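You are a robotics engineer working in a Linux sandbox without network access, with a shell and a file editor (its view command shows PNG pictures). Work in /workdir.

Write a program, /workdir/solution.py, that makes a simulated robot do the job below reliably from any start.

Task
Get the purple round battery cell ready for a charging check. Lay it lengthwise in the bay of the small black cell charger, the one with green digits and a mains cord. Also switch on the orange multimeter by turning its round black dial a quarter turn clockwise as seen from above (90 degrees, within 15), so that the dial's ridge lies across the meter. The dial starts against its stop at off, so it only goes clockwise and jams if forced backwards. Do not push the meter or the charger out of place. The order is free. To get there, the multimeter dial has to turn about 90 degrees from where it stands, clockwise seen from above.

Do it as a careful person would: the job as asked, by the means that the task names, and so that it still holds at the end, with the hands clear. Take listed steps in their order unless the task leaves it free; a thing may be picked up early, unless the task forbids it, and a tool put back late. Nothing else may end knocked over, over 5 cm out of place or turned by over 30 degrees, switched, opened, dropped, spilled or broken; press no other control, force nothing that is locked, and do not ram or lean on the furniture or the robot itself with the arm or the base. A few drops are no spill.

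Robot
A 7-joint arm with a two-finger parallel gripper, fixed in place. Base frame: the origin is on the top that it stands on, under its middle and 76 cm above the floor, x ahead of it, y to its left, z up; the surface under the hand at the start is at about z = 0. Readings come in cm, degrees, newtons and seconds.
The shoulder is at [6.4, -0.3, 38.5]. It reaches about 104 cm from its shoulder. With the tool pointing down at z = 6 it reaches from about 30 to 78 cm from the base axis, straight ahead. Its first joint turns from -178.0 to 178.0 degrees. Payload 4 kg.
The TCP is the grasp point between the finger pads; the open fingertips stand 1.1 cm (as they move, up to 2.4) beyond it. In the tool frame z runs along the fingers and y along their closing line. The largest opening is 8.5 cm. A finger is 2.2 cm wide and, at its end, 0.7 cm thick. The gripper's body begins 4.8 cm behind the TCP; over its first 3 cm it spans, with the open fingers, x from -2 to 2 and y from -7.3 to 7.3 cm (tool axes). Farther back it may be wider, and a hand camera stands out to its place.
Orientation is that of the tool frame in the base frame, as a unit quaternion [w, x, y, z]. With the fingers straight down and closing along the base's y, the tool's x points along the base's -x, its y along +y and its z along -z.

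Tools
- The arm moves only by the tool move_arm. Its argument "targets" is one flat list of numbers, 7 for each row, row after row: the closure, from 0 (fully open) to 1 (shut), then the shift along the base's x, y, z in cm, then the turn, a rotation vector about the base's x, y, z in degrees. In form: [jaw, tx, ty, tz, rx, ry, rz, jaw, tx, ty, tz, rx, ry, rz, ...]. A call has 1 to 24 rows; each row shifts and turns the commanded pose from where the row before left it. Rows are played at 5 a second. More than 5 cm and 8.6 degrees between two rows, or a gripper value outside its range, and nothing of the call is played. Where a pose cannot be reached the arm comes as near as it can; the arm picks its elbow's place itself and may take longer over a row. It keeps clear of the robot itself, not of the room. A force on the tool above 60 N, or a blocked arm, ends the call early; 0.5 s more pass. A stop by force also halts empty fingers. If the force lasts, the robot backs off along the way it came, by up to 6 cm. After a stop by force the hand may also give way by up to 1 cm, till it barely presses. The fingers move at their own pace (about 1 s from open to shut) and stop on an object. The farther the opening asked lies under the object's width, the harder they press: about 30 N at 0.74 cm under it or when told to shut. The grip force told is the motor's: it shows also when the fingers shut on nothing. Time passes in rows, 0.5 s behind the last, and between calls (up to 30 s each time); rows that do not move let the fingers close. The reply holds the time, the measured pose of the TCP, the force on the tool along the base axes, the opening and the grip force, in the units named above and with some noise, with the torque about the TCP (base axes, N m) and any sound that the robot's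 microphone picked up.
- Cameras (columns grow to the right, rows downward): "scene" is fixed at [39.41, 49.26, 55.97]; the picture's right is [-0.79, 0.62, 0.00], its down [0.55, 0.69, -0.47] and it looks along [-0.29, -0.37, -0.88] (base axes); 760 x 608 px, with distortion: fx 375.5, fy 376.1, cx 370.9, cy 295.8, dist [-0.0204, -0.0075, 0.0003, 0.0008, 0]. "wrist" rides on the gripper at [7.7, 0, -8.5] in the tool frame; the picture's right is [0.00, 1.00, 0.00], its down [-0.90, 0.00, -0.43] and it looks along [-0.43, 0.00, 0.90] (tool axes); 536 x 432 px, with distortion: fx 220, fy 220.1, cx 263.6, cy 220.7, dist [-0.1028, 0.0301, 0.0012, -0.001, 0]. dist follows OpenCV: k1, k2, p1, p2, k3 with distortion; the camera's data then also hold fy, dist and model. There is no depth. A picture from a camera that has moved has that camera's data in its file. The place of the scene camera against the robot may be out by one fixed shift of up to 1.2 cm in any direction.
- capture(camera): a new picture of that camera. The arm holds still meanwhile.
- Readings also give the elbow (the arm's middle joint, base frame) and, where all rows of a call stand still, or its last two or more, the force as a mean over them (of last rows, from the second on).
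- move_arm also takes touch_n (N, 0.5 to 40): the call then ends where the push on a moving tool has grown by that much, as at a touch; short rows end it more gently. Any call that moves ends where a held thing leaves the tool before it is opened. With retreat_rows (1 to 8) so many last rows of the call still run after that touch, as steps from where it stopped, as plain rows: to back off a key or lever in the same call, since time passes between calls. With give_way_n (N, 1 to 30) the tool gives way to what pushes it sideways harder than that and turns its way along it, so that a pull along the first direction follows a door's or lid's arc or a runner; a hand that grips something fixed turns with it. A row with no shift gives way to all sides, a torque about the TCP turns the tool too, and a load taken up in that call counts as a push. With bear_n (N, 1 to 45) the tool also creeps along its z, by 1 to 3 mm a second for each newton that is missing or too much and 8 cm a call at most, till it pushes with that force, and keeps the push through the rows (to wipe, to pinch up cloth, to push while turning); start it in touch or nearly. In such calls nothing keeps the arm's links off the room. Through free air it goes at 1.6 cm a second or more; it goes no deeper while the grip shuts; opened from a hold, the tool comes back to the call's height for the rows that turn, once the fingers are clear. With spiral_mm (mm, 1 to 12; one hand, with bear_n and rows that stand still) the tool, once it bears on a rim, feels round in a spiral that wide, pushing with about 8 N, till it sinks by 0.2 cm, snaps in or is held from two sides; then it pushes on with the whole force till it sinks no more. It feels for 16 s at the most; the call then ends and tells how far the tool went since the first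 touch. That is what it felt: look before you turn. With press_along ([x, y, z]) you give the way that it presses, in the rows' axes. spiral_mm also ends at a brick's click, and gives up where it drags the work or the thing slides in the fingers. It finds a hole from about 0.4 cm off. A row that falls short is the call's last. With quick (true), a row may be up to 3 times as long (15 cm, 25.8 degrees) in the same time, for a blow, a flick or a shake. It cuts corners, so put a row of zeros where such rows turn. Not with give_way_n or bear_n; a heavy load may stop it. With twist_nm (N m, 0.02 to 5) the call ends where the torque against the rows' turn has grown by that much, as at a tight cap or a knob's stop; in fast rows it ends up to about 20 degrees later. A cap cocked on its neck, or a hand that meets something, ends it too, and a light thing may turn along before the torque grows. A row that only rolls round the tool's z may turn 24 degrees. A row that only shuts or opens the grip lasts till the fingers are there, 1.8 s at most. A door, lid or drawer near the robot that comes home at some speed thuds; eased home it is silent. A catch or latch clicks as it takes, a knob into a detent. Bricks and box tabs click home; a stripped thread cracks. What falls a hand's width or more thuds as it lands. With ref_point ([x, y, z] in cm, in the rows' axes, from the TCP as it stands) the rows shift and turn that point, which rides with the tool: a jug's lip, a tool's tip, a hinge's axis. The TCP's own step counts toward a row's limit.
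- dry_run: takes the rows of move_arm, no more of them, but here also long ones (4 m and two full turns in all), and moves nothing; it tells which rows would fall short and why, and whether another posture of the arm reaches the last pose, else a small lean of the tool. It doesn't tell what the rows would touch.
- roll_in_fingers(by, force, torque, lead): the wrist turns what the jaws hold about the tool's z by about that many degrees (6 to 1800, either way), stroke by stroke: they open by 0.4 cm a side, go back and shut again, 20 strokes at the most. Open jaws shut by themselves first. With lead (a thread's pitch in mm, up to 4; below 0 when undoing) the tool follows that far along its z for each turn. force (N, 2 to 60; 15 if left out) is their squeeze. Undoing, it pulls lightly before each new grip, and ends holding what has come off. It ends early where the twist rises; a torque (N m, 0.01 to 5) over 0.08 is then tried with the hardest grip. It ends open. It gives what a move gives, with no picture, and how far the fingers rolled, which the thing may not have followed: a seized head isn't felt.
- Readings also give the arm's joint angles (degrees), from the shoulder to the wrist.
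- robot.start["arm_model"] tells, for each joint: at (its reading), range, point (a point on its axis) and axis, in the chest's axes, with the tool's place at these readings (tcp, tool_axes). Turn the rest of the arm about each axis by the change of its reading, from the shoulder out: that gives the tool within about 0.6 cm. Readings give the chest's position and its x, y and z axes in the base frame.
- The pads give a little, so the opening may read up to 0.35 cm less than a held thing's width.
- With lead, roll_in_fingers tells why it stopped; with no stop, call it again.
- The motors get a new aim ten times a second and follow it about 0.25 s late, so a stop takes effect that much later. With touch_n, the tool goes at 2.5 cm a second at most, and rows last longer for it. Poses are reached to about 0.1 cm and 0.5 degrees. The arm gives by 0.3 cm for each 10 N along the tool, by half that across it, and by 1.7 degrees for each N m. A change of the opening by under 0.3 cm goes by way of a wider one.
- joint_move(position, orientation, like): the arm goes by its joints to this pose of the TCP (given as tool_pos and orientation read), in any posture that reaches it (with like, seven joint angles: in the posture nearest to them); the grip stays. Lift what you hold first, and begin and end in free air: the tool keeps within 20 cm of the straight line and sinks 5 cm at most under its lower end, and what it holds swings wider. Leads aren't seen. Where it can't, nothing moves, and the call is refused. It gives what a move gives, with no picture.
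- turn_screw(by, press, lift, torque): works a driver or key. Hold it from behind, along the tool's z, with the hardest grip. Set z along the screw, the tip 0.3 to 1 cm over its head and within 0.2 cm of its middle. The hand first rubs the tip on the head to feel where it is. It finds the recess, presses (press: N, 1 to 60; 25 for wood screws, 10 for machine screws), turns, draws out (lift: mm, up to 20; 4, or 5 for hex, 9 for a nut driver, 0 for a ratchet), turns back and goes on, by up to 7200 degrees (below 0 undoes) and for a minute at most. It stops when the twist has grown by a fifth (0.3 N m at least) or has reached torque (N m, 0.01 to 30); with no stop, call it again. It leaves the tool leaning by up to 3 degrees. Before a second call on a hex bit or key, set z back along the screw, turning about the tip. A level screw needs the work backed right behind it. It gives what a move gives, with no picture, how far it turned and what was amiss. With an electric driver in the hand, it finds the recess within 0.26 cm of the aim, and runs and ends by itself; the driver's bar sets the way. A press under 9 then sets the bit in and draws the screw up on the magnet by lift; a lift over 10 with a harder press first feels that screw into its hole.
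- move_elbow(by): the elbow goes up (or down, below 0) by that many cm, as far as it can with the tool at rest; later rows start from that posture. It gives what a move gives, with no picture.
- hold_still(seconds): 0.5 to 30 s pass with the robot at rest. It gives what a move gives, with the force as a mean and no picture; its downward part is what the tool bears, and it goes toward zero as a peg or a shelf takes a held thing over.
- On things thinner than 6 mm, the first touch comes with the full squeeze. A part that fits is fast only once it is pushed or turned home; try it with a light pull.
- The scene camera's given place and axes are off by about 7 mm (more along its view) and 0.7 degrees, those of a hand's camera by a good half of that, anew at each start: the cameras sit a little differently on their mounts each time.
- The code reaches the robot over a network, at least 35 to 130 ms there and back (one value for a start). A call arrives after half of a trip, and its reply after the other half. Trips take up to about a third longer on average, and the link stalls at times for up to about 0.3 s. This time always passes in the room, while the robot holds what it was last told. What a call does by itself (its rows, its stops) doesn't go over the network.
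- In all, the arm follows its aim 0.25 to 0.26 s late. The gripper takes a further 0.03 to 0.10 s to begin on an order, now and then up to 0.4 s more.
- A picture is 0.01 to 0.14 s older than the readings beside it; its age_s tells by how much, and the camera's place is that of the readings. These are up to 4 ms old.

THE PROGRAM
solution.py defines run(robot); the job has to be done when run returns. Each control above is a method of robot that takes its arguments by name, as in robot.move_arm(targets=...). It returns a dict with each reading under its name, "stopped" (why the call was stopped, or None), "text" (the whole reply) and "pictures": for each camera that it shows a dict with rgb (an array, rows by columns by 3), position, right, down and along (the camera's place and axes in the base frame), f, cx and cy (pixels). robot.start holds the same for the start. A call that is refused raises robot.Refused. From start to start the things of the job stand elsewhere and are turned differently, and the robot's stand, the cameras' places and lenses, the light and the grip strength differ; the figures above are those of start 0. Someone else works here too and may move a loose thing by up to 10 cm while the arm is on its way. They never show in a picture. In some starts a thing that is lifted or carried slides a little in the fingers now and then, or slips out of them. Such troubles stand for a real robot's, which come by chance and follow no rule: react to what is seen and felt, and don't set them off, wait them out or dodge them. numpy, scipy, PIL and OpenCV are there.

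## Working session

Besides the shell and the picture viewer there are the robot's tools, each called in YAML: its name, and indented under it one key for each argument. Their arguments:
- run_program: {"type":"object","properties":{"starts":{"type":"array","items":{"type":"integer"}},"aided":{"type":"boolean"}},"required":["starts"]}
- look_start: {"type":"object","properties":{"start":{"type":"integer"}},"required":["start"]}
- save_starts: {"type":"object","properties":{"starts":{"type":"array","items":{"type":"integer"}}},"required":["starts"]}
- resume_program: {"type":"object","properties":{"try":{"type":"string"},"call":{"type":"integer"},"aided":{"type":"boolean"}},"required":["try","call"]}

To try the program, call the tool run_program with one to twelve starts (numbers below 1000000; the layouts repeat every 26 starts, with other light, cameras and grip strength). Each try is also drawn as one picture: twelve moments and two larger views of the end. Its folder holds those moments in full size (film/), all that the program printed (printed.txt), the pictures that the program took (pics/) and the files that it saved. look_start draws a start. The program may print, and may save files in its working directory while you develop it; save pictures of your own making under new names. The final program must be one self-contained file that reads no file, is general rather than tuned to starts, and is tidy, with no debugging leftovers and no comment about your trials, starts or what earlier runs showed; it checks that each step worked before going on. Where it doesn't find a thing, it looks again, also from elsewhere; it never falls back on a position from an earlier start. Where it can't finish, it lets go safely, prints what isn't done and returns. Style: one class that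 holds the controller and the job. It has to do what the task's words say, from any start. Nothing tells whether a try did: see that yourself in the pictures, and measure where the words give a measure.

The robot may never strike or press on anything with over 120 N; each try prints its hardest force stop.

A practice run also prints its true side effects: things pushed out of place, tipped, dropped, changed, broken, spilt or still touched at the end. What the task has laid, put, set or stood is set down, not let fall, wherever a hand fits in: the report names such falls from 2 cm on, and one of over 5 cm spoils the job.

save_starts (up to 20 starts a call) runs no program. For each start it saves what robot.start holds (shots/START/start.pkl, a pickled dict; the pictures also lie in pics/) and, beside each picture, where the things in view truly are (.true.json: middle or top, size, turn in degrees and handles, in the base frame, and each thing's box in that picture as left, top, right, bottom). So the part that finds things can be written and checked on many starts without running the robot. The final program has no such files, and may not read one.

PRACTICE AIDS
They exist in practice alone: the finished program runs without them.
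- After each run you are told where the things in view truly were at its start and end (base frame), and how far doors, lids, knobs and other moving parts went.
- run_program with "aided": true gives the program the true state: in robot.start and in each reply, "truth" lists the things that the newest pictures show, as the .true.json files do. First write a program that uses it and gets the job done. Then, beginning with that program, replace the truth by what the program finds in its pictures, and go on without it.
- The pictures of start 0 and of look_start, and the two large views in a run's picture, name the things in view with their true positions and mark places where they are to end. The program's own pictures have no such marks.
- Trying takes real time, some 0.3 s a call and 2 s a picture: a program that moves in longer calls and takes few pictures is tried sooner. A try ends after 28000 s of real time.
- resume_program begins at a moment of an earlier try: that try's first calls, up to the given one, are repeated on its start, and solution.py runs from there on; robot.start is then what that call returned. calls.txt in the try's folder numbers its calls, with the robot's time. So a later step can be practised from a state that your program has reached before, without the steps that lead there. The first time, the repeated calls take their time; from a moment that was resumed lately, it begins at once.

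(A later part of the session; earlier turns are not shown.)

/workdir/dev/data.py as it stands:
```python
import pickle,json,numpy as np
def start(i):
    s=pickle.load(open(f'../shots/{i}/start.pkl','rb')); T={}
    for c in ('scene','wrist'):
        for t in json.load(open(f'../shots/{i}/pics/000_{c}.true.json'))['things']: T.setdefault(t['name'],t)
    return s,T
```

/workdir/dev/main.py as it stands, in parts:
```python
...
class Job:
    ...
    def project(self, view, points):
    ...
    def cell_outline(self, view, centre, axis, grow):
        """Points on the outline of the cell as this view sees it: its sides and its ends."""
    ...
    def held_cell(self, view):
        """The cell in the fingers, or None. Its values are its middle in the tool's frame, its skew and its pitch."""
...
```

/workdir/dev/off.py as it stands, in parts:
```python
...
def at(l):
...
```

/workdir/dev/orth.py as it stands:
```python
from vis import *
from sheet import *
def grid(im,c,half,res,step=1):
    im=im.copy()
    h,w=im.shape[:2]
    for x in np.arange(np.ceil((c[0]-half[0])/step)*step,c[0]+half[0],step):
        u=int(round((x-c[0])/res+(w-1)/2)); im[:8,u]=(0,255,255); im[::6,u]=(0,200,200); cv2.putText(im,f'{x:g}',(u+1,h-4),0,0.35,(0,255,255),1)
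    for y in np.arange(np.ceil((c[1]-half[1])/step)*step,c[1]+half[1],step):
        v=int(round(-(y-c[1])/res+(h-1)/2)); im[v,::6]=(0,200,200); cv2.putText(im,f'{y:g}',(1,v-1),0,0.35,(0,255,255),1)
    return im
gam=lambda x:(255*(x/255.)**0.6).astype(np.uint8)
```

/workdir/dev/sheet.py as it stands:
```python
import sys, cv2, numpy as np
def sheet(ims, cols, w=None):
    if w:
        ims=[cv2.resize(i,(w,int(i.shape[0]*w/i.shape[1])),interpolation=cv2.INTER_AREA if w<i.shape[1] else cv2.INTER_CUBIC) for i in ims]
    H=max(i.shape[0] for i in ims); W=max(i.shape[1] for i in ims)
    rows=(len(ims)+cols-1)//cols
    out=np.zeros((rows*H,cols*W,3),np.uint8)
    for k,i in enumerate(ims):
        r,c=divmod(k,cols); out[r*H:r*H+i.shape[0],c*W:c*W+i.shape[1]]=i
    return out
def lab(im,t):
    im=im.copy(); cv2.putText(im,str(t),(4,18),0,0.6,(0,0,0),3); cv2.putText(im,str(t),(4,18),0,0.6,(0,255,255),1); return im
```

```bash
            if self.bench is None:
                self.bench = self.bench_colour(view)
            self.meter = self.meter or self.spot_meter(view, spot, 35)
            self.cell = self.cell or self.spot_cell(view, spot, 35, 0.7)
            charger = self.spot_charger(view, spot, 35)
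            if charger:
                self.charger, charger_view = charger, view
            if len(views) > 1 and self.meter and self.cell and self.charger:
                break
        views = views[:2]
        middle = self.meter.place if self.meter else at_height(LOOKOUTS[0], 0)
        for shift, height, yaw in (((-4, 8), 14, -270), ((-4, -2), 14, -90), ((-7, 0), 9, -180),
                                   ((-8, 4), 18, -225), ((-8, 0), 18, -135)):
            self.travel(at_height(middle[:2] + shift, height), (yaw, 0, 0))
            views.append(self.look())
            if len(views) >= 5 and self.calibrate(views):
                break
        else:
            raise RuntimeError('the hand camera could not be calibrated')
        if self.charger:
            self.charger = self.spot_charger(charger_view, self.charger.place, 4) or self.charger
            self.charger = self.fit_charger(charger_view, self.charger) or self.charger

    # ------------------------------------------------------------------ the meter

    def inspect_meter(self):
        """Measure the meter and its pointer from straight above, looking again from higher up if need be."""
        if not self.meter:
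            raise RuntimeError('the meter was not found')
        self.set_opening(FULL_OPENING)
        for height, yaw in ((9, -180), (16, -180), (9, -225), (12, -135), (9, -180)):
            self.travel(at_height(self.meter.place + 7 * spin(yaw)[:, 0], height), (yaw, 0, 0))
            view = self.look()
            rough = self.spot_meter(view, self.meter.place, 14)
            if rough:
                below = np.linalg.norm((rough.place - view.place)[:2]) < 3
                self.meter = rough
                meter = below and self.fit_meter(view, rough)
                if meter:
                    self.meter = meter
                    return meter
        raise RuntimeError('the dial could not be made out')

    def turn_dial(self, meter, angle):
        """Pinch the ridge and turn it clockwise, bearing down so that the meter does not turn along."""
        yaw = self.handy_yaw(meter.pointer - angle / 2, meter.place, 180) + angle / 2
        above = at_height(meter.place, RIDGE_TOP + FINGERTIP + 0.6)
        self.set_opening(1.9)
        self.travel(above, (yaw, 0, 0))
        self.move_exactly(above, (yaw, 0, 0))
        touched = self.feel(-2.0 * UP, 3, step=0.1)
        if touched and abs(self.place[2] - FINGERTIP - DIAL_TOP) < 0.4:
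            self.set_opening(0.42)
            if 0.3 < self.width < 0.9 and self.play([np.zeros(6)] * 6, bear_n=12):
                count = int(np.ceil(abs(angle) / 6))
                self.play([(0, 0, 0, 0, 0, -angle / count)] * count + [np.zeros(6)] * 2, bear_n=12)
            self.set_opening(1.7)
        self.back_off(3.5)

    def switch_meter_on(self):
        """At off the pointer faces the display; turn it until it stands a quarter turn clockwise of that."""
        for tries_left in (3, 2, 1, 0):
            meter = self.inspect_meter()
            missing = 90 - wrap(meter.heading - meter.pointer)
            if abs(missing) <= (6 if tries_left else 13):
                return
            if tries_left:
                self.turn_dial(meter, missing)
        raise RuntimeError(f'the dial is {missing:.0f} degrees from its goal')

    # ------------------------------------------------------------------ the cell

    def find_cell(self):
        """Look for the cell where it was last, then from higher up, then from the lookouts."""
        if self.cell:
            for height in (self.place[2], 20):
                self.travel(at_height(self.place, max(height, CARRY_HEIGHT)), self.attitude * [1, 0, 0])
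                cell = self.spot_cell(self.look(), self.cell.place, 16, 0.6)
                if cell:
                    return cell
        for spot in LOOKOUTS:
            cell = self.spot_cell(self.look_out(spot), spot, 35, 0.65)
            if cell:
                return cell
        raise RuntimeError('the cell was not found')

    def hover_over_cell(self):
        """Come to rest over the cell with the camera on the side of its plus end; returns that yaw."""
        yaw, other_end = None, None
        for _ in range(10):
            if yaw is None:
                yaw = self.handy_yaw(self.attitude[0] + wrap(self.cell.heading - self.attitude[0], 180), self.cell.place)
            self.set_opening(3.4)
            self.travel(at_height(self.cell.place - 3 * spin(yaw)[:, 0], CARRY_HEIGHT), (yaw, 0, 0))
            view = self.look()
            before, cell = self.cell, self.lying_cell(view, self.cell.place, 13)
            self.cell = cell or self.find_cell()
            if not cell or np.linalg.norm(cell.place - before.place) > 1 or abs(wrap(cell.heading - yaw, 180)) > 10:
                yaw, other_end = None, None
                continue
            sign = self.plus_sign(view, cell)
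            if sign > 0.3 or other_end is not None and sign > other_end - 0.02:
                return yaw + wrap(cell.heading - yaw, 180)
            yaw, other_end = self.handy_yaw(yaw + 180, cell.place), min(sign, 0.0 if other_end is not None else sign)
        raise RuntimeError('the cell would not stay in sight')

    def pick_cell(self):
        """Take the cell by its middle, checking just before the fingers close that it still lies between them."""
        for _ in range(7):
            attitude = (self.hover_over_cell(), 0, 0)
            grasp = self.cell.place + GRASP_DEPTH * UP
            self.set_opening(2.9)
            self.move_exactly(grasp + 3.6 * UP, attitude)
            blocked = self.feel((grasp[2] - self.place[2]) * UP, 4, step=0.25)
            cell = self.lying_cell(self.look(), self.cell.place, 2.0)
            if cell and not blocked and np.linalg.norm(cell.place - self.cell.place) < 0.5:
                self.move(cell.place + GRASP_DEPTH * UP, attitude)
                self.set_opening(0)
                if self.holds_cell():
                    return
                self.set_opening(2.9)
            self.move(at_height(self.place, CARRY_HEIGHT))
        raise RuntimeError('the cell could not be grasped')

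    def by_charger(self, along, aside, height):
        return at_height(self.charger.place + spin(self.charger.heading) @ [along, aside, 0], height)

    def bay_attitude(self):
        """The fingers close across the bay, and the camera is on the side of the plus contact."""
        return np.array([self.handy_yaw(self.charger.heading, self.charger.place), BAY_LEAN, 0])

    def carry_to_bay(self):
        """Carry the cell low over the bench, turning where there is room. False if it is lost on the way."""
        legs = [(at_height(self.place, CARRY_HEIGHT), None, 1.5),
                (self.by_charger(*BAY_APPROACH[0]), self.bay_attitude() * [1, 0, 0], 3.0)]
        legs += [(self.by_charger(*spot), self.bay_attitude(), 2.0) for spot in BAY_APPROACH[1:]]
        for place, attitude, step in legs:
            arrived = self.move(place, attitude, step)
            self.cell.place = at_height(self.place, CELL_RADIUS)
            if not self.holds_cell():
                return False
            if not arrived:
                raise RuntimeError('the way to the charger is blocked')
        return True

    def lower_into_bay(self):
        """Line the held cell up with the bay by sight and lower it between the contacts. False if it is lost."""
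        nudges = iter([0.0, -0.25, 0.25, 0.0, -0.45, 0.45])
        nudge = next(nudges)
        for _ in range(16):
            view = self.look()
            held = self.holds_cell() and self.held_cell(view)
            if not held:
                return False
            self.charger = self.fit_charger(view, self.charger)
            attitude = self.bay_attitude() + [held.values[3], 0, held.values[4]]
            above = self.by_charger(SEAT_ALONG + nudge, 0, SEAT_HEIGHT + 2.2)
            miss = above - held.place
            if np.linalg.norm(miss[:2]) > 0.1 or abs(miss[2]) > 0.4 or abs(attitude - self.attitude).max() > 2:
                self.move_exactly(above - hand_axes(attitude) @ held.values[:3], attitude, step=1.0)
                continue
            self.feel(-2.3 * UP, 8, step=0.1)
            if not self.holds_cell():
                return False
            if (self.place + self.axes @ held.values[:3])[2] < SEAT_HEIGHT + 1.1:
                return True
            self.move(self.place + 1.5 * UP, step=1.0)
            nudge = next(nudges, None)
            if nudge is None:
                break
        raise RuntimeError('the cell would not go into the bay')

    def cell_in_bay(self):
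        """Look from above whether the cell lies lengthwise in the bay."""
        self.move(self.by_charger(*BAY_APPROACH[-1]), self.bay_attitude(), step=1.5)
        view = self.look()
        self.charger = self.fit_charger(view, self.charger) or self.charger
        seat = self.by_charger(SEAT_ALONG, 0, SEAT_HEIGHT)
        cell = self.lying_cell(view, seat, 3.0, SEAT_HEIGHT)
        if not cell:
            return False
        along, aside, _ = (cell.place - seat) @ spin(self.charger.heading)
        return abs(along) < 0.8 and abs(aside) < 0.45 and abs(wrap(cell.heading - self.charger.heading, 180)) < 7

    def press_home(self):
        """Press the cell down with the shut fingertips; True if its top then is as low as a seated cell's."""
        attitude = self.bay_attitude()
        top = self.by_charger(SEAT_ALONG, 0, SEAT_HEIGHT + CELL_RADIUS)
        self.set_opening(0.1)
        self.move_exactly(top + 1.6 * UP - FINGERTIP * hand_axes(attitude)[:, 2], attitude, step=1.0)
        touched = self.feel(-2.1 * UP, 10, step=0.1)
        tip = self.place + FINGERTIP * self.axes[:, 2]
        self.back_off(2.5)
        self.set_opening(3.4)
        return touched and abs(tip[2] - top[2]) < 0.3

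    def leave_bay(self):
        for spot in BAY_APPROACH[-2::-1]:
            self.move(self.by_charger(*spot) + 2 * UP, self.bay_attitude(), step=2.5)

    def load_charger(self):
        if not self.charger:
            raise RuntimeError('the charger was not found')
        self.cell = self.cell or self.find_cell()
        for _ in range(6):
            self.pick_cell()
            if self.carry_to_bay() and self.lower_into_bay():
                self.set_opening(2.4)
                self.back_off(3.0)
                self.set_opening(3.4)
                done = self.cell_in_bay() and (self.press_home() or self.press_home()) and self.cell_in_bay()
                self.leave_bay()
                if done:
                    return
                raise RuntimeError('the cell is not seated')
            self.set_opening(3.4)
            self.cell = self.find_cell()
        raise RuntimeError('the cell kept slipping')

    # ------------------------------------------------------------------ the job

    def attempt(self, step, otherwise):
        try:
            step()
            return True
        except (RuntimeError, self.robot.Refused) as trouble:
            print(f'Not done: {otherwise} ({trouble}).')
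            return False

    def run(self):
        if not self.attempt(self.survey, 'neither the meter nor the cell'):
            return
        switched = self.attempt(self.switch_meter_on, 'the meter is not switched on')
        loaded = self.attempt(self.load_charger, 'the cell is not seated in the charger')
        if switched and loaded:
            print('Done: the meter is on and the cell lies in the charger.')


def run(robot):
    Job(robot).run()
EOF
cat > debug.py <<'EOF'


# ---- development logging
import time as _t, pickle as _pk
def _fmt(x):
    if isinstance(x, SimpleNamespace):
        return '{' + ' '.join(f'{k}={_fmt(v)}' for k, v in vars(x).items() if k not in ('log', 'lens', 'dist', 'axes')) + '}'
    if isinstance(x, (np.ndarray, list, tuple)):
        try: return str(np.round(np.array(x, float), 2).tolist())
        except Exception: return '..'
    if isinstance(x, (float, np.floating)): return f'{x:.2f}'
    return str(x)
class _Spy:
    def __init__(s, robot): s._r = robot; s.start = robot.start; s.Refused = robot.Refused; s.f = open('log.txt', 'w'); s.n = 0; s.pics = []; s.job = None; s.truth = {}
    def w(s, *a): print(*a, file=s.f, flush=True)
    def __getattr__(s, name):
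        def call(**kw):
            r = getattr(s._r, name)(**kw); s.n += 1
            for x in r.get('truth') or []: s.truth[x['name']] = x
            if name == 'capture':
                j = s.job; c = s.truth.get('round cell')
                s.pics.append(dict(r['pictures'][kw['camera']], tag=s.n, p=j.place, R=j.axes, att=j.attitude, mount=j.mount, bench=j.bench, cell=c, width=j.width))
                s.w(f'#{s.n} capture pic{len(s.pics)-1}', *((c['centre'], c['yaw'], c.get('tilt'), 'tool', _fmt((np.array(c['centre']) - j.place) @ j.axes)) if c else ()))
            else:
                t = r['text']; snd = t[t.find('heard'):].split('\n')[0][:60] if 'heard' in t else ''
                s.w(f"#{s.n} {name[:5]} n={len(kw.get('targets', [])) // 7}", {k: v for k, v in kw.items() if k in ('touch_n', 'bear_n')} or '', 't', r['time_s'], r['tool_pos'], 'j7', r['joint angles'][6], 'F', r['force'], 'w', r['grip_width'], r['finger_force'], ('STOP ' + r['stopped'][:70]) if r['stopped'] else '', snd)
            return r
        return call
def run(robot):
    spy = _Spy(robot); job = Job(spy); spy.job = job
    for name in dir(Job):
        if name in ('calibrate', 'plus_sign', 'held_cell', 'lying_cell', 'cell_in_bay', 'press_home', 'lower_into_bay', 'carry_to_bay', 'hover_over_cell', 'find_cell', 'fit_meter', 'fit_charger', 'pick_cell', 'free_grasp', 'resting_cell', 'cell_in_space') or name.startswith('spot_'):
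            def wrapd(f, name):
                def g(*a, **k):
                    r = f(*a, **k); spy.w('   ', name, _fmt(r), _fmt(job.mount) if name == 'calibrate' else ''); return r
                return g
            setattr(job, name, wrapd(getattr(job, name), name))
    try: job.run()
    finally: _pk.dump(dict(log=spy.pics, truth=spy.truth), open('log.pkl', 'wb'))
EOF
cat > build.sh <<'EOF'
cd /workdir/dev
if [ "$1" = final ]; then cp main.py ../solution.py; else cat main.py debug.py > ../solution.py; fi
python -m py_compile ../solution.py && echo built
EOF
cat > off.py <<'EOF'
import pickle,time,sys
from main import *
from data import start
np.set_printoptions(suppress=True,precision=2,linewidth=200)
def job(mount=None,bench=None):
    j=Job.__new__(Job); j.mount=np.zeros(6) if mount is None else mount; j.bench=bench; return j
def load(run):
    D=pickle.load(open(f'../runs/{run}/log.pkl','rb')); return D['log'],D['truth']
def at(l):
    j=job(l['mount'],l['bench']); j.place=l['p']; j.axes=l['R']; j.attitude=l['att']; return j,j.view_of(l)
EOF
cat > t2.py <<'EOF'
from off import *
for s in (4,5,8,12,16,28):
    L,T=load(f'010_start{s}'); j=job(); V=[j.view_of(l) for l in L]; j.bench=j.bench_colour(V[0]); t=time.time(); ok=j.calibrate(V[:5]); print(s,ok,j.mount,time.time()-t)
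    b=np.array(T['cell charger bay']['top'])
    for k in (0,1,9,10):
      for h in (84,96):
        f=j.fit_charger(V[k],SimpleNamespace(place=np.array([b[0]+.3,b[1]-5.55-.3,2.6]),heading=h)); print('  ',k,*(((f.place-b)[:2],round(f.heading,1),f.contrast) if f else ('none',)),end='')
      print()
EOF
python t2.py; sh build.sh
```

```text
4 True [ 0.47 -0.17  0.51 -0.04 -0.01 -0.02] 1.8222506046295166
   0 [-0.02 -5.64] 88.2 [0.87 0.23]   0 [-0.14 -5.65] 95.0 [0.86 0.22]
   1 [-0.17 -5.7 ] 91.1 [0.82 0.4 ]   1 [-0.16 -5.69] 91.6 [0.82 0.4 ]
   9 [-0.13 -5.62] 91.2 [0.65 0.27]   9 [-0.1  -5.62] 91.5 [0.66 0.29]
   10 [-0.15 -5.61] 90.1 [0.79 0.42]   10 [-0.15 -5.6 ] 90.4 [0.79 0.42]
5 True [-0.31  0.24 -0.16 -0.25  0.26 -0.  ] 1.6547000408172607
   0 [ 0.09 -5.65] 94.6 [0.72 0.3 ]   0 [ 0.1  -5.61] 95.6 [0.72 0.3 ]
   1 [ 0.02 -5.54] 91.1 [0.73 0.41]   1 [ 0.03 -5.52] 91.8 [0.73 0.41]
   9 [-0.05 -5.47] 90.7 [0.68 0.27]   9 [-0.05 -5.46] 90.8 [0.68 0.29]
   10 [-0.03 -5.48] 90.0 [0.79 0.46]   10 [-0.03 -5.48] 90.3 [0.79 0.46]
8 True [-0.59 -0.12  0.61 -0.05 -0.06  0.15] 1.855473518371582
   0 [ 0.08 -5.48] 87.5 [0.75 0.25]   0 [ 0.08 -5.47] 89.3 [0.75 0.25]
   1 [-0.01 -5.52] 91.3 [0.72 0.43]   1 [ 0.   -5.52] 91.9 [0.72 0.43]
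   9 [-0.03 -5.48] 90.7 [0.74 0.31]   9 [-0.02 -5.48] 90.8 [0.74 0.3 ]
   10 [ 0.07 -5.55] 89.9 [0.79 0.52]   10 [ 0.07 -5.55] 90.1 [0.8  0.52]
12 True [-0.3  -0.34  0.28 -0.13 -0.06 -0.08] 1.733293056488037
   0 [ 0.05 -5.44] 89.1 [0.69 0.4 ]   0 [ 0.06 -5.44] 89.5 [0.69 0.4 ]
   1 [ 0.03 -5.34] 89.8 [0.5 0.5]   1 [ 0.05 -5.34] 90.2 [0.5 0.5]
   9 [-0.04 -5.51] 89.9 [0.71 0.32]   9 [-0.04 -5.5 ] 90.4 [0.71 0.32]
   10 [-0.11 -5.49] 89.8 [0.8 0.5]   10 [-0.11 -5.49] 90.0 [0.8 0.5]
16 True [ 0.06 -0.17 -0.13 -0.07 -0.23 -0.27] 2.048006534576416
   0 [ 0.09 -5.6 ] 94.4 [0.53 0.29]   0 [ 0.09 -5.6 ] 94.7 [0.53 0.29]
   1 [ 0.12 -5.78] 90.0 [0.49 0.42]   1 [ 0.16 -5.77] 90.7 [0.49 0.42]
   9 [ 0.06 -5.59] 90.6 [0.65 0.28]   9 [ 0.06 -5.59] 90.8 [0.65 0.3 ]
   10 [ 0.04 -5.57] 89.7 [0.81 0.44]   10 [ 0.05 -5.57] 90.1 [0.82 0.44]
28 True [ 0.13 -0.53  0.22 -0.11  0.17  0.05] 1.9982454776763916
   0 [ 0.14 -5.56] 87.2 [0.57 0.2 ]   0 [ 0.17 -5.54] 88.1 [0.57 0.2 ]
   1 [ 0.05 -5.54] 90.8 [0.54 0.4 ]   1 [ 0.07 -5.55] 91.2 [0.54 0.4 ]
   9 [ 0.01 -5.58] 90.9 [0.5 0.3]   9 [ 0.01 -5.57] 91.0 [0.5  0.31]
   10 [-0.03 -5.59] 89.6 [0.73 0.43]   10 [-0.03 -5.58] 90.0 [0.73 0.42]
built
```

run_program:
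  starts: [0,3]
  aided: true

```text
start 0: the program ran to its end; ended at 126 s after 79 calls; force stops 0; side effects: none; picture: runs/011_start0/film.png
truly, at the start (base frame, cm): round cell middle [47.4, 28.2, 0.9], turned -13.0 degrees; cell charger bay top [29.5, 58.1, 1.0], turned 90.0 degrees; multimeter dial middle [52.9, 16.0, 2.9], turned to -0.0 degrees (shut 0.0, open 180.0); top left small parts cabinet drawer middle [39.4, 60.7, 21.5], slid to 0.0 (shut 0.0, open 12.5); top second small parts cabinet drawer middle [46.3, 60.7, 21.5], slid to 0.0 (shut 0.0, open 12.5); second left small parts cabinet drawer middle [39.4, 60.7, 15.2], slid to 0.0 (shut 0.0, open 12.5); second second small parts cabinet drawer middle [46.3, 60.7, 15.2], slid to 0.0 (shut 0.0, open 12.5); top third small parts cabinet drawer middle [53.3, 60.7, 21.5], slid to 0.0 (shut 0.0, open 12.5); soldering station middle [21.0, 42.0, 4.0], turned 90.0 degrees; soldering heat dial middle [27.7, 43.5, 2.4], turned to -100.0 degrees (shut -100.0, open 100.0); soldering station switch middle [28.0, 38.6, 1.5], turned to -22.0 degrees (shut -22.0, open 22.0); third left small parts cabinet drawer middle [39.4, 60.7, 8.9], slid to 0.0 (shut 0.0, open 12.5); soldering iron cord middle [33.5, 35.5, 0.5]; second third small parts cabinet drawer middle [53.3, 60.7, 15.2], slid to 0.0 (shut 0.0, open 12.5); third second small parts cabinet drawer middle [46.3, 60.7, 8.9], slid to 0.0 (shut 0.0, open 12.5); top right small parts cabinet drawer middle [60.2, 60.7, 21.5], slid to 0.0 (shut 0.0, open 12.5)
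truly, at the end (base frame, cm): round cell middle [29.6, 58.3, 1.9], turned -90.0 degrees; cell charger bay top [29.4, 58.2, 1.0], turned 90.0 degrees; multimeter dial middle [52.9, 15.9, 2.9], turned to 89.8 degrees (shut 0.0, open 180.0); soldering iron cord middle [33.5, 35.5, 0.5]; soldering station switch middle [28.0, 38.6, 1.5], turned to -22.0 degrees (shut -22.0, open 22.0); soldering heat dial middle [27.7, 43.5, 2.4], turned to -100.0 degrees (shut -100.0, open 100.0); soldering station middle [21.0, 42.0, 4.0], turned 90.0 degrees; soldering iron middle [25.0, 21.4, 2.5], turned -90.0 degrees; cell charger sprung contact middle [29.4, 54.6, 2.0], slid to 0.18 (shut 0.0, open 0.4); soldering iron stand middle [25.0, 20.0, 1.9], turned -90.0 degrees; cell charger middle [29.4, 56.5, 1.3], turned 0.0 degrees; third left small parts cabinet drawer middle [39.4, 60.7, 8.9], slid to 0.0 (shut 0.0, open 12.5); second left small parts cabinet drawer middle [39.4, 60.7, 15.2], slid to 0.0 (shut 0.0, open 12.5); bottom left small parts cabinet drawer middle [39.4, 60.7, 2.6], slid to 0.0 (shut 0.0, open 12.5); third second small parts cabinet drawer middle [46.3, 60.7, 8.9], slid to 0.0 (shut 0.0, open 12.5); second second small parts cabinet drawer middle [46.3, 60.7, 15.2], slid to 0.0 (shut 0.0, open 12.5)
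truly, parts that move: multimeter dial turns from 0 (shut) to 180 (open) degrees: -0 at the start, -0.1 to 89.9 on the way, 89.8 at the end; top left small parts cabinet drawer slides from 0 (shut) to 125 (open) mm: 0 at the start, 0 to 0 on the way, 0 at the end; top second small parts cabinet drawer slides from 0 (shut) to 125 (open) mm: 0 at the start, 0 to 0 on the way, 0 at the end; second left small parts cabinet drawer slides from 0 (shut) to 125 (open) mm: 0 at the start, 0 to 0 on the way, 0 at the end; second second small parts cabinet drawer slides from 0 (shut) to 125 (open) mm: 0 at the start, 0 to 0 on the way, 0 at the end; top third small parts cabinet drawer slides from 0 (shut) to 125 (open) mm: 0 at the start, 0 to 0 on the way, 0 at the end; soldering heat dial turns from -100 (shut) to 100 (open) degrees: -100 at the start, -100 to -100 on the way, -100 at the end; soldering station switch turns from -22 (shut) to 22 (open) degrees: -22 at the start, -22 to -22 on the way, -22 at the end
Done: the meter is on and the cell lies in the charger.

start 3: the program ran to its end; ended at 134 s after 79 calls; force stops 0; side effects: none; picture: runs/011_start3/film.png
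truly, at the start (base frame, cm): round cell middle [43.7, 17.4, 0.9], turned 92.0 degrees; cell charger bay top [29.5, 53.1, 1.0], turned 90.0 degrees; multimeter dial middle [52.9, 11.0, 2.9], turned to -0.0 degrees (shut 0.0, open 180.0); alcohol spray trigger middle [19.0, -8.1, 18.0], turned to -0.0 degrees (shut 0.0, open 20.0); test probe middle [49.0, -10.0, 0.5], turned 180.0 degrees; test probe middle [49.0, -3.0, 0.5], turned -180.0 degrees; toothbrush middle [38.0, -4.0, 0.8], turned 98.0 degrees; alcohol spray middle [19.0, -5.0, 11.2], turned 90.0 degrees; flux brush middle [33.5, -2.0, 0.5], turned 94.0 degrees; tissue scrap middle [45.7, -23.1, 0.2], its own corners [[46.7, -26.4, 0.1], [47.1, -21.7, 0.5], [44.0, -20.7, 0.1], [43.7, -24.3, 0.2]], 100% lying open; bright round cell middle [40.9, -28.6, 2.5], turned 70.0 degrees; folded bubble wrap middle [35.7, -23.6, 0.8], turned 73.0 degrees; test lead plug middle [56.7, 11.0, 2.6], turned 90.0 degrees; card reader case lid middle [40.8, -27.5, 1.5], turned 117.0 degrees; enamel wire middle [41.9, -29.2, 2.2]; multimeter middle [52.0, 11.0, 1.3], turned 90.0 degrees
truly, at the end (base frame, cm): round cell middle [29.5, 53.3, 1.9], turned -90.0 degrees; cell charger bay top [29.3, 53.1, 1.0], turned 89.0 degrees; soldering iron cord middle [33.4, 30.5, 0.5]; soldering station switch middle [28.0, 33.6, 1.5], turned to -22.0 degrees (shut -22.0, open 22.0); soldering heat dial middle [27.7, 38.5, 2.4], turned to -100.0 degrees (shut -100.0, open 100.0); soldering station middle [21.0, 37.0, 4.0], turned 90.0 degrees; soldering iron middle [25.0, 16.4, 2.5], turned -90.0 degrees; soldering iron stand middle [25.0, 15.0, 1.9], turned -90.0 degrees; cell charger sprung contact middle [29.3, 49.6, 2.0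], slid to 0.18 (shut 0.0, open 0.4); cell charger middle [29.3, 51.5, 1.3], turned -1.0 degrees; third left small parts cabinet drawer middle [39.4, 55.7, 8.9], slid to 0.0 (shut 0.0, open 12.5); second left small parts cabinet drawer middle [39.4, 55.7, 15.2], slid to 0.0 (shut 0.0, open 12.5); bottom left small parts cabinet drawer middle [39.4, 55.7, 2.6], slid to 0.0 (shut 0.0, open 12.5); multimeter middle [52.0, 11.1, 1.3], turned 90.0 degrees; third second small parts cabinet drawer middle [46.3, 55.7, 8.9], slid to 0.0 (shut 0.0, open 12.5); top left small parts cabinet drawer middle [39.4, 55.7, 21.5], slid to 0.0 (shut 0.0, open 12.5)
truly, parts that move: multimeter dial turns from 0 (shut) to 180 (open) degrees: -0 at the start, -0.2 to 90.1 on the way, 89.6 at the end; alcohol spray trigger turns from 0 (shut) to 20 (open) degrees: -0 at the start, -0 to -0 on the way, -0 at the end; soldering station switch turns from -22 (shut) to 22 (open) degrees: -22 at the start, -22 to -22 on the way, -22 at the end; top second small parts cabinet drawer slides from 0 (shut) to 125 (open) mm: 0 at the start, 0 to 0 on the way, 0 at the end; top left small parts cabinet drawer slides from 0 (shut) to 125 (open) mm: 0 at the start, 0 to 0 on the way, 0 at the end; second left small parts cabinet drawer slides from 0 (shut) to 125 (open) mm: 0 at the start, 0 to 0 on the way, 0 at the end; soldering heat dial turns from -100 (shut) to 100 (open) degrees: -100 at the start, -100 to -100 on the way, -100 at the end; second second small parts cabinet drawer slides from 0 (shut) to 125 (open) mm: 0 at the start, 0 to 0 on the way, 0 at the end
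Not done: the cell is not seated in the charger (the cell is not seated).
```

```bash
cd /workdir; cut -c1-220 runs/011_start3/log.txt | tail -n +16; grep -E "held|fit_ch" runs/011_start0/log.txt | cut -c1-220
```

```text
#12 move_ n=23  t 29.8 [49.3, 8.37, 14.06] j7 44.7 F [-0.1, -0.3, 0.2] w 8.53 0.0  
#13 capture pic3 [43.7, 17.4, 0.9] 92.0 0 tool [8.96, -5.61, 13.21]
#14 move_ n=12  t 33.0 [46.5, 10.49, 14.11] j7 -27.3 F [0.3, -0.5, -1.5] w 8.53 0.1  
#15 move_ n=2  t 34.7 [46.44, 10.48, 8.94] j7 -28.7 F [-0.6, 0.7, 0.1] w 8.53 0.1  
#16 capture pic4 [43.7, 17.4, 0.9] 92.0 0 tool [-2.7, -6.95, 8.03]
    calibrate True [-0.6, 0.03, 1.56, -0.05, 0.16, 0.18]
    spot_charger {place=[29.75, 47.5, 2.6] heading=90 score=0.86} 
    fit_charger {place=[29.5, 47.46, 2.6] heading=90.82 contrast=[0.71, 0.49]} 
#17 move_ n=2  t 37.9 [46.42, 10.48, 8.92] j7 -28.7 F [-0.1, -0.3, 0.0] w 8.53 0.1  
#18 capture pic5 [43.7, 17.4, 0.9] 92.0 0 tool [-2.68, -6.95, 8.01]
    spot_meter {place=[53.0, 11.0, 2.6] heading=180 score=0.60} 
    fit_meter {place=[52.89, 10.98, 2.6] heading=180.01 contrast=[0.76, 0.99] pointer=180.00} 
#19 move_ n=2  t 40.3 [46.42, 10.48, 8.92] j7 -28.7 F [-0.6, 0.8, 0.4] w 1.91 0.0  
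#20 move_ n=2  t 41.3 [53.04, 11.0, 8.93] j7 -25.6 F [0.4, 1.2, -0.4] w 1.91 0.0  
#21 move_ n=1  t 42.0 [52.87, 10.81, 6.45] j7 -25.4 F [-0.4, -0.2, 0.0] w 1.91 0.1  
#22 move_ n=1  t 43.0 [52.91, 11.04, 6.71] j7 -26.0 F [0.1, 0.9, -0.6] w 1.91 0.2  
#23 move_ n=1  t 43.7 [52.92, 11.04, 6.63] j7 -25.2 F [0.5, 0.2, -0.2] w 1.91 0.1  
#24 move_ n=21 {'touch_n': 3} t 47.6 [52.88, 11.1, 5.33] j7 -25.5 F [0.0, 0.4, -0.4] w 1.91 0.0 STOP stopped in row 17: the force on the tool changed by as much as was ask 
#25 move_ n=2  t 48.8 [52.9, 11.08, 5.34] j7 -25.5 F [-0.6, 0.3, 0.1] w 0.59 23.5  
#26 move_ n=6 {'bear_n': 12} t 50.5 [52.91, 11.09, 5.34] j7 -25.5 F [-3.7, -2.0, 11.6] w 0.59 24.2  
#27 move_ n=17 {'bear_n': 12} t 54.5 [52.96, 11.13, 5.33] j7 -85.0 F [-2.6, -0.2, 10.5] w 0.59 24.6  heard: click, click, click, click
#28 move_ n=2  t 56.1 [52.93, 11.11, 5.34] j7 -84.9 F [-0.4, -0.3, -0.5] w 1.66 0.2  
#29 move_ n=3  t 57.3 [52.83, 11.14, 8.35] j7 -85.7 F [0.8, 0.1, 0.3] w 1.66 0.0  
#30 move_ n=2  t 59.2 [52.85, 11.14, 8.33] j7 -85.7 F [0.0, -0.5, 0.0] w 8.53 0.0  
#31 move_ n=1  t 60.0 [52.99, 11.19, 8.9] j7 -85.9 F [0.1, 0.3, -0.1] w 8.53 0.1  
#32 move_ n=12  t 63.0 [45.85, 10.88, 9.1] j7 -26.2 F [0.0, 1.2, 0.1] w 8.53 0.1  
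#33 capture pic6 [43.7, 17.4, 0.9] 92.0 0 tool [-2.17, -6.52, 8.19]
    spot_meter {place=[52.89, 11.23, 2.6] heading=180 score=0.42} 
    fit_meter {place=[52.91, 11.06, 2.6] heading=180.43 contrast=[0.65, 0.97] pointer=88.00} 
#34 move_ n=2  t 65.2 [45.84, 10.87, 9.07] j7 -26.3 F [0.3, 0.0, -0.7] w 3.44 0.1  
#35 move_ n=12  t 68.4 [44.31, 19.85, 9.07] j7 24.6 F [0.0, 0.6, -0.1] w 3.44 0.0  
#36 move_ n=1  t 69.2 [44.28, 20.06, 8.01] j7 24.3 F [0.7, 0.3, -0.2] w 3.44 0.1  
#37 capture pic7 [43.7, 17.4, 0.9] 92.0 0 tool [-2.66, -0.54, 7.11]
    spot_cell {place=[43.5, 17.25, 0.88] heading=90 score=0.98} 
    lying_cell {place=[43.72, 17.35, 0.88] axis=[-0.04, 1.0, 0.0] heading=92.50 values=[43.72, 17.35, 92.5] contrast=[0.56, 0.4]} 
    plus_sign 0.60 
    hover_over_cell -87.50 
#38 move_ n=2  t 70.8 [44.27, 20.04, 8.04] j7 24.3 F [0.0, 0.9, 0.1] w 2.9 0.0  
#39 move_ n=1  t 71.6 [43.62, 17.45, 6.44] j7 25.5 F [-0.3, -0.2, -0.1] w 2.96 0.0  
#40 move_ n=1  t 72.6 [43.77, 17.34, 6.37] j7 25.5 F [0.3, 0.0, 0.7] w 2.96 0.1  
#41 move_ n=15 {'touch_n': 4} t 76.2 [43.82, 17.31, 2.7] j7 22.6 F [0.2, 0.3, -0.6] w 2.96 0.0  
#42 capture pic8 [43.7, 17.4, 0.9] 92.0 0 tool [0.1, -0.12, 1.8]
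    spot_cell {place=[43.47, 16.85, 0.88] heading=90 score=0.91} 
    lying_cell {place=[43.73, 17.33, 0.88] axis=[-0.04, 1.0, 0.0] heading=92.49 values=[43.73, 17.33, 92.49] contrast=[0.53, 0.38]} 
#43 move_ n=1  t 77.3 [43.77, 17.32, 2.91] j7 22.6 F [0.0, 0.0, -0.7] w 2.96 0.0  
#44 move_ n=2  t 78.7 [43.8, 17.32, 2.92] j7 22.6 F [1.1, -0.7, 1.0] w 1.78 24.4  
    pick_cell None 
#45 move_ n=4  t 80.0 [43.7, 17.26, 8.17] j7 27.2 F [-0.6, 0.6, -0.6] w 1.78 24.9  
#46 move_ n=23  t 85.2 [36.36, 31.11, 8.16] j7 -109.4 F [-0.5, 0.3, -0.6] w 1.78 25.1  
#47 move_ n=7  t 87.2 [30.58, 42.05, 9.31] j7 -129.6 F [1.0, -0.8, 0.3] w 1.78 25.4  
#48 move_ n=3  t 88.4 [28.73, 45.82, 8.85] j7 -134.0 F [0.0, 0.3, 1.1] w 1.78 25.0  
#49 move_ n=4  t 89.7 [28.92, 53.1, 7.11] j7 -140.5 F [-0.4, 0.3, -0.1] w 1.78 24.9  
    carry_to_bay True 
#50 capture pic9 [29.3, 53.0, 4.8] -89.0 10 tool [0.1, 0.03, 2.34]
    spot_cell {place=[29.01, 52.85, 5.19] heading=90 score=0.95} 
    held_cell {place=[29.3, 52.73, 5.21] axis=[-0.01, -1.0, 0.05] heading=-90.43 values=[0.37, -0.04, 1.94, 0.46, -2.6] contrast=[0.42, 0.48]} 
    fit_charger {place=[29.52, 47.47, 2.6] heading=89.40 contrast=[0.8, 0.4]} 
#51 move_ n=2  t 91.1 [29.15, 53.45, 6.01] j7 -138.6 F [0.0, 0.9, -2.3] w 1.78 24.6  
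#52 capture pic10 [29.6, 53.4, 3.7] -89.0 11 tool [0.15, -0.04, 2.35]
    spot_cell {place=[29.24, 53.54, 4.09] heading=90 score=0.92} 
    held_cell {place=[29.59, 53.15, 4.14] axis=[-0.0, -1.0, 0.01] heading=-90.11 values=[0.39, -0.1, 1.9, 0.09, -3.27] contrast=[0.45, 0.47]} 
    fit_charger {place=[29.52, 47.45, 2.6] heading=90.03 contrast=[0.76, 0.4]} 
#53 move_ n=23 {'touch_n': 8} t 94.4 [29.05, 53.52, 5.64] j7 -138.2 F [0.4, 0.1, -0.1] w 1.78 25.0 STOP stopped in row 10: the force on the tool changed by as much as was ask 
#54 move_ n=2  t 95.3 [29.01, 53.46, 7.09] j7 -138.7 F [0.2, -0.4, 0.2] w 1.78 24.4  
#55 capture pic11 [29.4, 53.5, 4.8] -89.0 10 tool [0.07, 0.01, 2.32]
    spot_cell {place=[29.1, 53.55, 5.17] heading=90 score=0.92} 
    held_cell {place=[29.42, 53.18, 5.21] axis=[-0.0, -1.0, 0.0] heading=-90.27 values=[0.37, -0.08, 1.91, 0.36, -2.75] contrast=[0.44, 0.47]} 
    fit_charger {place=[29.51, 47.48, 2.6] heading=89.48 contrast=[0.78, 0.43]} 
#56 move_ n=2  t 96.9 [29.12, 53.17, 5.98] j7 -138.7 F [0.4, -0.4, -0.3] w 1.78 25.0  
#57 capture pic12 [29.5, 53.2, 3.7] -90.0 10 tool [0.07, 0.02, 2.31]
    spot_cell {place=[29.21, 53.25, 4.06] heading=90 score=0.94} 
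    held_cell {place=[29.5, 52.86, 4.1] axis=[-0.01, -1.0, 0.01] heading=-90.63 values=[0.39, -0.05, 1.9, 0.06, -3.13] contrast=[0.43, 0.47]} 
    fit_charger {place=[29.51, 47.47, 2.6] heading=89.21 contrast=[0.76, 0.38]} 
#58 move_ n=23 {'touch_n': 8} t 102.0 [29.2, 53.26, 4.54] j7 -138.5 F [0.2, -2.1, 1.0] w 1.78 24.5 STOP stopped in row 21: the force on the tool changed by as much as was ask 
    lower_into_bay True 
#59 move_ n=2  t 104.0 [29.19, 53.24, 4.58] j7 -138.4 F [0.6, 1.1, 2.8] w 2.34 0.0  
#60 move_ n=3  t 105.3 [28.65, 52.99, 7.31] j7 -139.0 F [0.2, 0.0, 0.1] w 2.36 0.1  
#61 move_ n=2  t 106.4 [28.65, 53.0, 7.32] j7 -139.0 F [0.3, 0.3, -0.1] w 3.42 0.0  
#62 move_ n=1  t 108.0 [28.9, 53.13, 7.47] j7 -141.3 F [1.0, -0.1, -0.7] w 3.42 0.0  
#63 capture pic13 [29.4, 53.2, 2.2] -90.0 10 tool [-0.06, 0.44, 5.28]
    fit_charger {place=[29.32, 47.42, 2.6] heading=88.97 contrast=[0.8, 0.44]} 
    spot_cell {place=[29.42, 53.82, 1.9] heading=90 score=0.97} 
    lying_cell {place=[29.37, 53.53, 1.9] axis=[0.01, 1.0, 0.0] heading=89.53 values=[29.37, 53.53, 89.53] contrast=[0.31, 0.4]} 
    cell_in_bay True 
#64 move_ n=2  t 109.8 [28.9, 53.14, 7.46] j7 -141.3 F [-0.8, -0.6, 0.4] w 0.01 20.1  
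#65 move_ n=1  t 110.6 [28.95, 53.02, 6.67] j7 -141.8 F [-0.2, -0.3, -0.4] w 0.01 19.8  
#66 move_ n=1  t 111.3 [28.99, 53.15, 6.75] j7 -141.2 F [-0.1, -0.5, -1.0] w 0.01 20.6  
#67 move_ n=21 {'touch_n': 10} t 116.1 [28.99, 53.19, 5.13] j7 -141.1 F [-1.2, -2.1, 7.8] w 0.01 15.1  
#68 move_ n=2  t 117.8 [28.61, 53.19, 7.24] j7 -141.5 F [0.0, -0.2, 0.3] w 0.01 20.2  
#69 move_ n=2  t 119.4 [28.61, 53.19, 7.24] j7 -141.5 F [-0.3, 0.2, -0.4] w 3.41 0.1  
    press_home False 
#70 move_ n=2  t 121.0 [28.61, 53.19, 7.24] j7 -141.5 F [0.7, 0.6, 0.0] w 0.0 20.2  
#71 move_ n=1  t 121.8 [29.06, 53.0, 6.63] j7 -141.6 F [0.0, -0.4, -0.4] w 0.0 20.6  
#72 move_ n=1  t 122.5 [28.93, 53.12, 6.72] j7 -141.8 F [-0.2, 0.2, 0.2] w 0.0 20.1  
#73 move_ n=1  t 123.3 [29.06, 53.12, 6.77] j7 -141.5 F [-0.2, -0.1, -0.2] w 0.0 20.1  
#74 move_ n=21 {'touch_n': 10} t 128.1 [29.09, 53.12, 5.16] j7 -141.3 F [-0.6, -2.0, 8.2] w 0.0 15.4  
#75 move_ n=2  t 129.0 [28.66, 53.05, 7.19] j7 -141.7 F [-0.8, -0.2, -0.2] w 0.0 20.5  
#76 move_ n=2  t 130.4 [28.66, 53.07, 7.22] j7 -141.7 F [0.0, -0.5, 0.2] w 3.41 0.1  
    press_home False 
#77 move_ n=4  t 131.8 [28.44, 46.05, 10.69] j7 -136.3 F [0.3, -0.5, 0.4] w 3.41 0.1  
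#78 move_ n=2  t 132.8 [30.29, 42.01, 11.26] j7 -131.1 F [0.6, -0.1, 0.0] w 3.41 0.1  
#79 move_ n=5  t 134.3 [35.53, 30.67, 10.31] j7 -114.4 F [1.4, -1.2, 0.3] w 3.41 0.0  
    fit_charger {place=[29.5, 52.45, 2.6] heading=89.88 contrast=[0.44, 0.51]} 
    held_cell {place=[29.2, 57.8, 5.45] axis=[-0.01, -1.0, 0.03] heading=-90.83 values=[0.28, -0.01, 1.86, 0.17, -1.93] contrast=[0.33, 0.4]} 
    fit_charger {place=[29.52, 52.45, 2.6] heading=89.79 contrast=[0.77, 0.45]} 
    held_cell {place=[29.53, 58.17, 4.16] axis=[-0.01, -1.0, -0.0] heading=-90.68 values=[0.24, 0.0, 1.83, 0.6, -1.99] contrast=[0.32, 0.42]} 
    fit_charger {place=[29.49, 52.4, 2.6] heading=89.78 contrast=[0.76, 0.42]} 
    held_cell {place=[29.53, 57.96, 4.04] axis=[-0.0, -1.0, 0.02] heading=-90.15 values=[0.33, -0.02, 1.88, 0.26, -3.36] contrast=[0.32, 0.42]} 
    fit_charger {place=[29.5, 52.47, 2.6] heading=89.71 contrast=[0.76, 0.41]} 
    held_cell {place=[29.53, 58.18, 4.09] axis=[-0.01, -1.0, -0.01] heading=-90.44 values=[0.29, -0.0, 1.91, 0.09, -2.79] contrast=[0.33, 0.42]} 
    fit_charger {place=[29.49, 52.45, 2.6] heading=89.71 contrast=[0.76, 0.42]} 
    held_cell {place=[29.52, 58.12, 5.2] axis=[-0.02, -1.0, -0.02] heading=-91.03 values=[0.37, 0.01, 1.94, 0.75, -2.53] contrast=[0.32, 0.43]} 
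    fit_charger {place=[29.5, 52.44, 2.6] heading=89.68 contrast=[0.78, 0.44]} 
    held_cell {place=[29.52, 57.8, 4.1] axis=[0.0, -1.0, -0.01] heading=-89.95 values=[0.33, 0.06, 1.92, 0.6, -2.19] contrast=[0.33, 0.42]} 
    fit_charger {place=[29.48, 52.43, 2.6] heading=89.65 contrast=[0.76, 0.42]} 
    fit_charger {place=[29.37, 52.37, 2.6] heading=89.72 contrast=[0.77, 0.48]} 
    fit_charger {place=[29.38, 52.47, 2.6] heading=89.62 contrast=[0.77, 0.48]} 
```

```bash
cd /workdir/dev; grep -E "capture|touch_n" ../runs/011_start0/log.txt | tail -14 | cut -c1-150; cat > v2.py <<'EOF'
from off import *
from sheet import *
from orth import gam
ims=[]
for run,ks in (('011_start0',(8,9,10)),('011_start3',(8,9,10))):
  L,T=load(run)
  for k in ks:
    l=L[k]; j,v=at(l); c=l['cell']; S=5
    im=cv2.resize(gam(l['rgb'])[195:345,234:294,::-1],None,fx=S,fy=S,interpolation=cv2.INTER_CUBIC)
    def draw(ce,ax,col):
        for P in j.cell_outline(v,ce,ax,0):
            for u in j.project(v,P): cv2.circle(im,(int((u[0]-234+.5)*S),int((u[1]-195+.5)*S)),1,col,-1)
    draw(np.array(c['centre']),j.axes[:,0],(0,255,0))
    h=j.held_cell(v); draw(h.place,h.axis,(0,0,255)); print(h.values,(np.array(c['centre'])-j.place)@j.axes)
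    ims.append(lab(im,f'{run[4:]} {k}'))
cv2.imwrite('s1.png',sheet(ims,6))
EOF
python v2.py
```

```text
#36 capture pic7 [47.4, 28.2, 0.9] -13.0 0 tool [-2.56, -0.03, 7.07]
#41 move_ n=15 {'touch_n': 4} t 76.1 [47.36, 28.17, 2.75] j7 -52.6 F [0.3, -0.2, 0.0] w 2.88 0.1  
#42 capture pic8 [47.4, 28.2, 0.9] -13.0 0 tool [0.03, -0.03, 1.85]
#50 capture pic9 [29.2, 58.0, 5.2] -90.0 10 tool [0.08, 0.03, 2.11]
#53 capture pic10 [29.6, 58.4, 3.9] -90.0 10 tool [0.01, -0.02, 2.11]
#55 capture pic11 [29.6, 58.2, 3.6] -89.0 10 tool [0.11, -0.01, 2.34]
#58 capture pic12 [29.6, 58.5, 3.7] -90.0 11 tool [-0.01, 0.0, 2.32]
#59 move_ n=23 {'touch_n': 8} t 97.0 [29.2, 58.4, 5.61] j7 -146.9 F [-0.5, 0.1, 0.3] w 1.75 29.7 STOP stopped in row 11: the force on the tool changed
#61 capture pic13 [29.6, 58.4, 4.8] -90.0 11 tool [0.11, -0.0, 2.36]
#63 capture pic14 [29.6, 58.1, 3.7] -89.0 11 tool [0.05, 0.05, 2.34]
#64 move_ n=23 {'touch_n': 8} t 104.8 [29.21, 58.05, 4.54] j7 -146.5 F [0.8, 0.1, 0.5] w 1.75 30.0 STOP stopped in row 21: the force on the tool chang
#69 capture pic15 [29.5, 58.2, 2.3] -89.0 10 tool [-0.07, 0.18, 5.04]
#72 move_ n=22 {'touch_n': 10} t 117.4 [28.99, 57.99, 5.14] j7 -149.0 F [-0.8, -0.1, 0.8] w 0.0 20.7 STOP stopped in row 22: the force on the tool cha
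#76 capture pic16 [29.6, 58.3, 1.9] -90.0 10 tool [-0.27, 0.08, 5.47]
[-0.02  0.02  1.85  0.58 -1.26] [ 0.03 -0.03  1.85]
[ 0.28 -0.01  1.86  0.17 -1.93] [0.08 0.03 2.11]
[ 0.24  0.    1.83  0.6  -1.99] [ 0.01 -0.02  2.11]
[ 0.05 -0.09  1.77  0.27 -0.39] [ 0.1  -0.12  1.8 ]
[ 0.37 -0.04  1.94  0.46 -2.6 ] [0.1  0.03 2.34]
[ 0.39 -0.1   1.9   0.09 -3.27] [ 0.15 -0.04  2.35]
```

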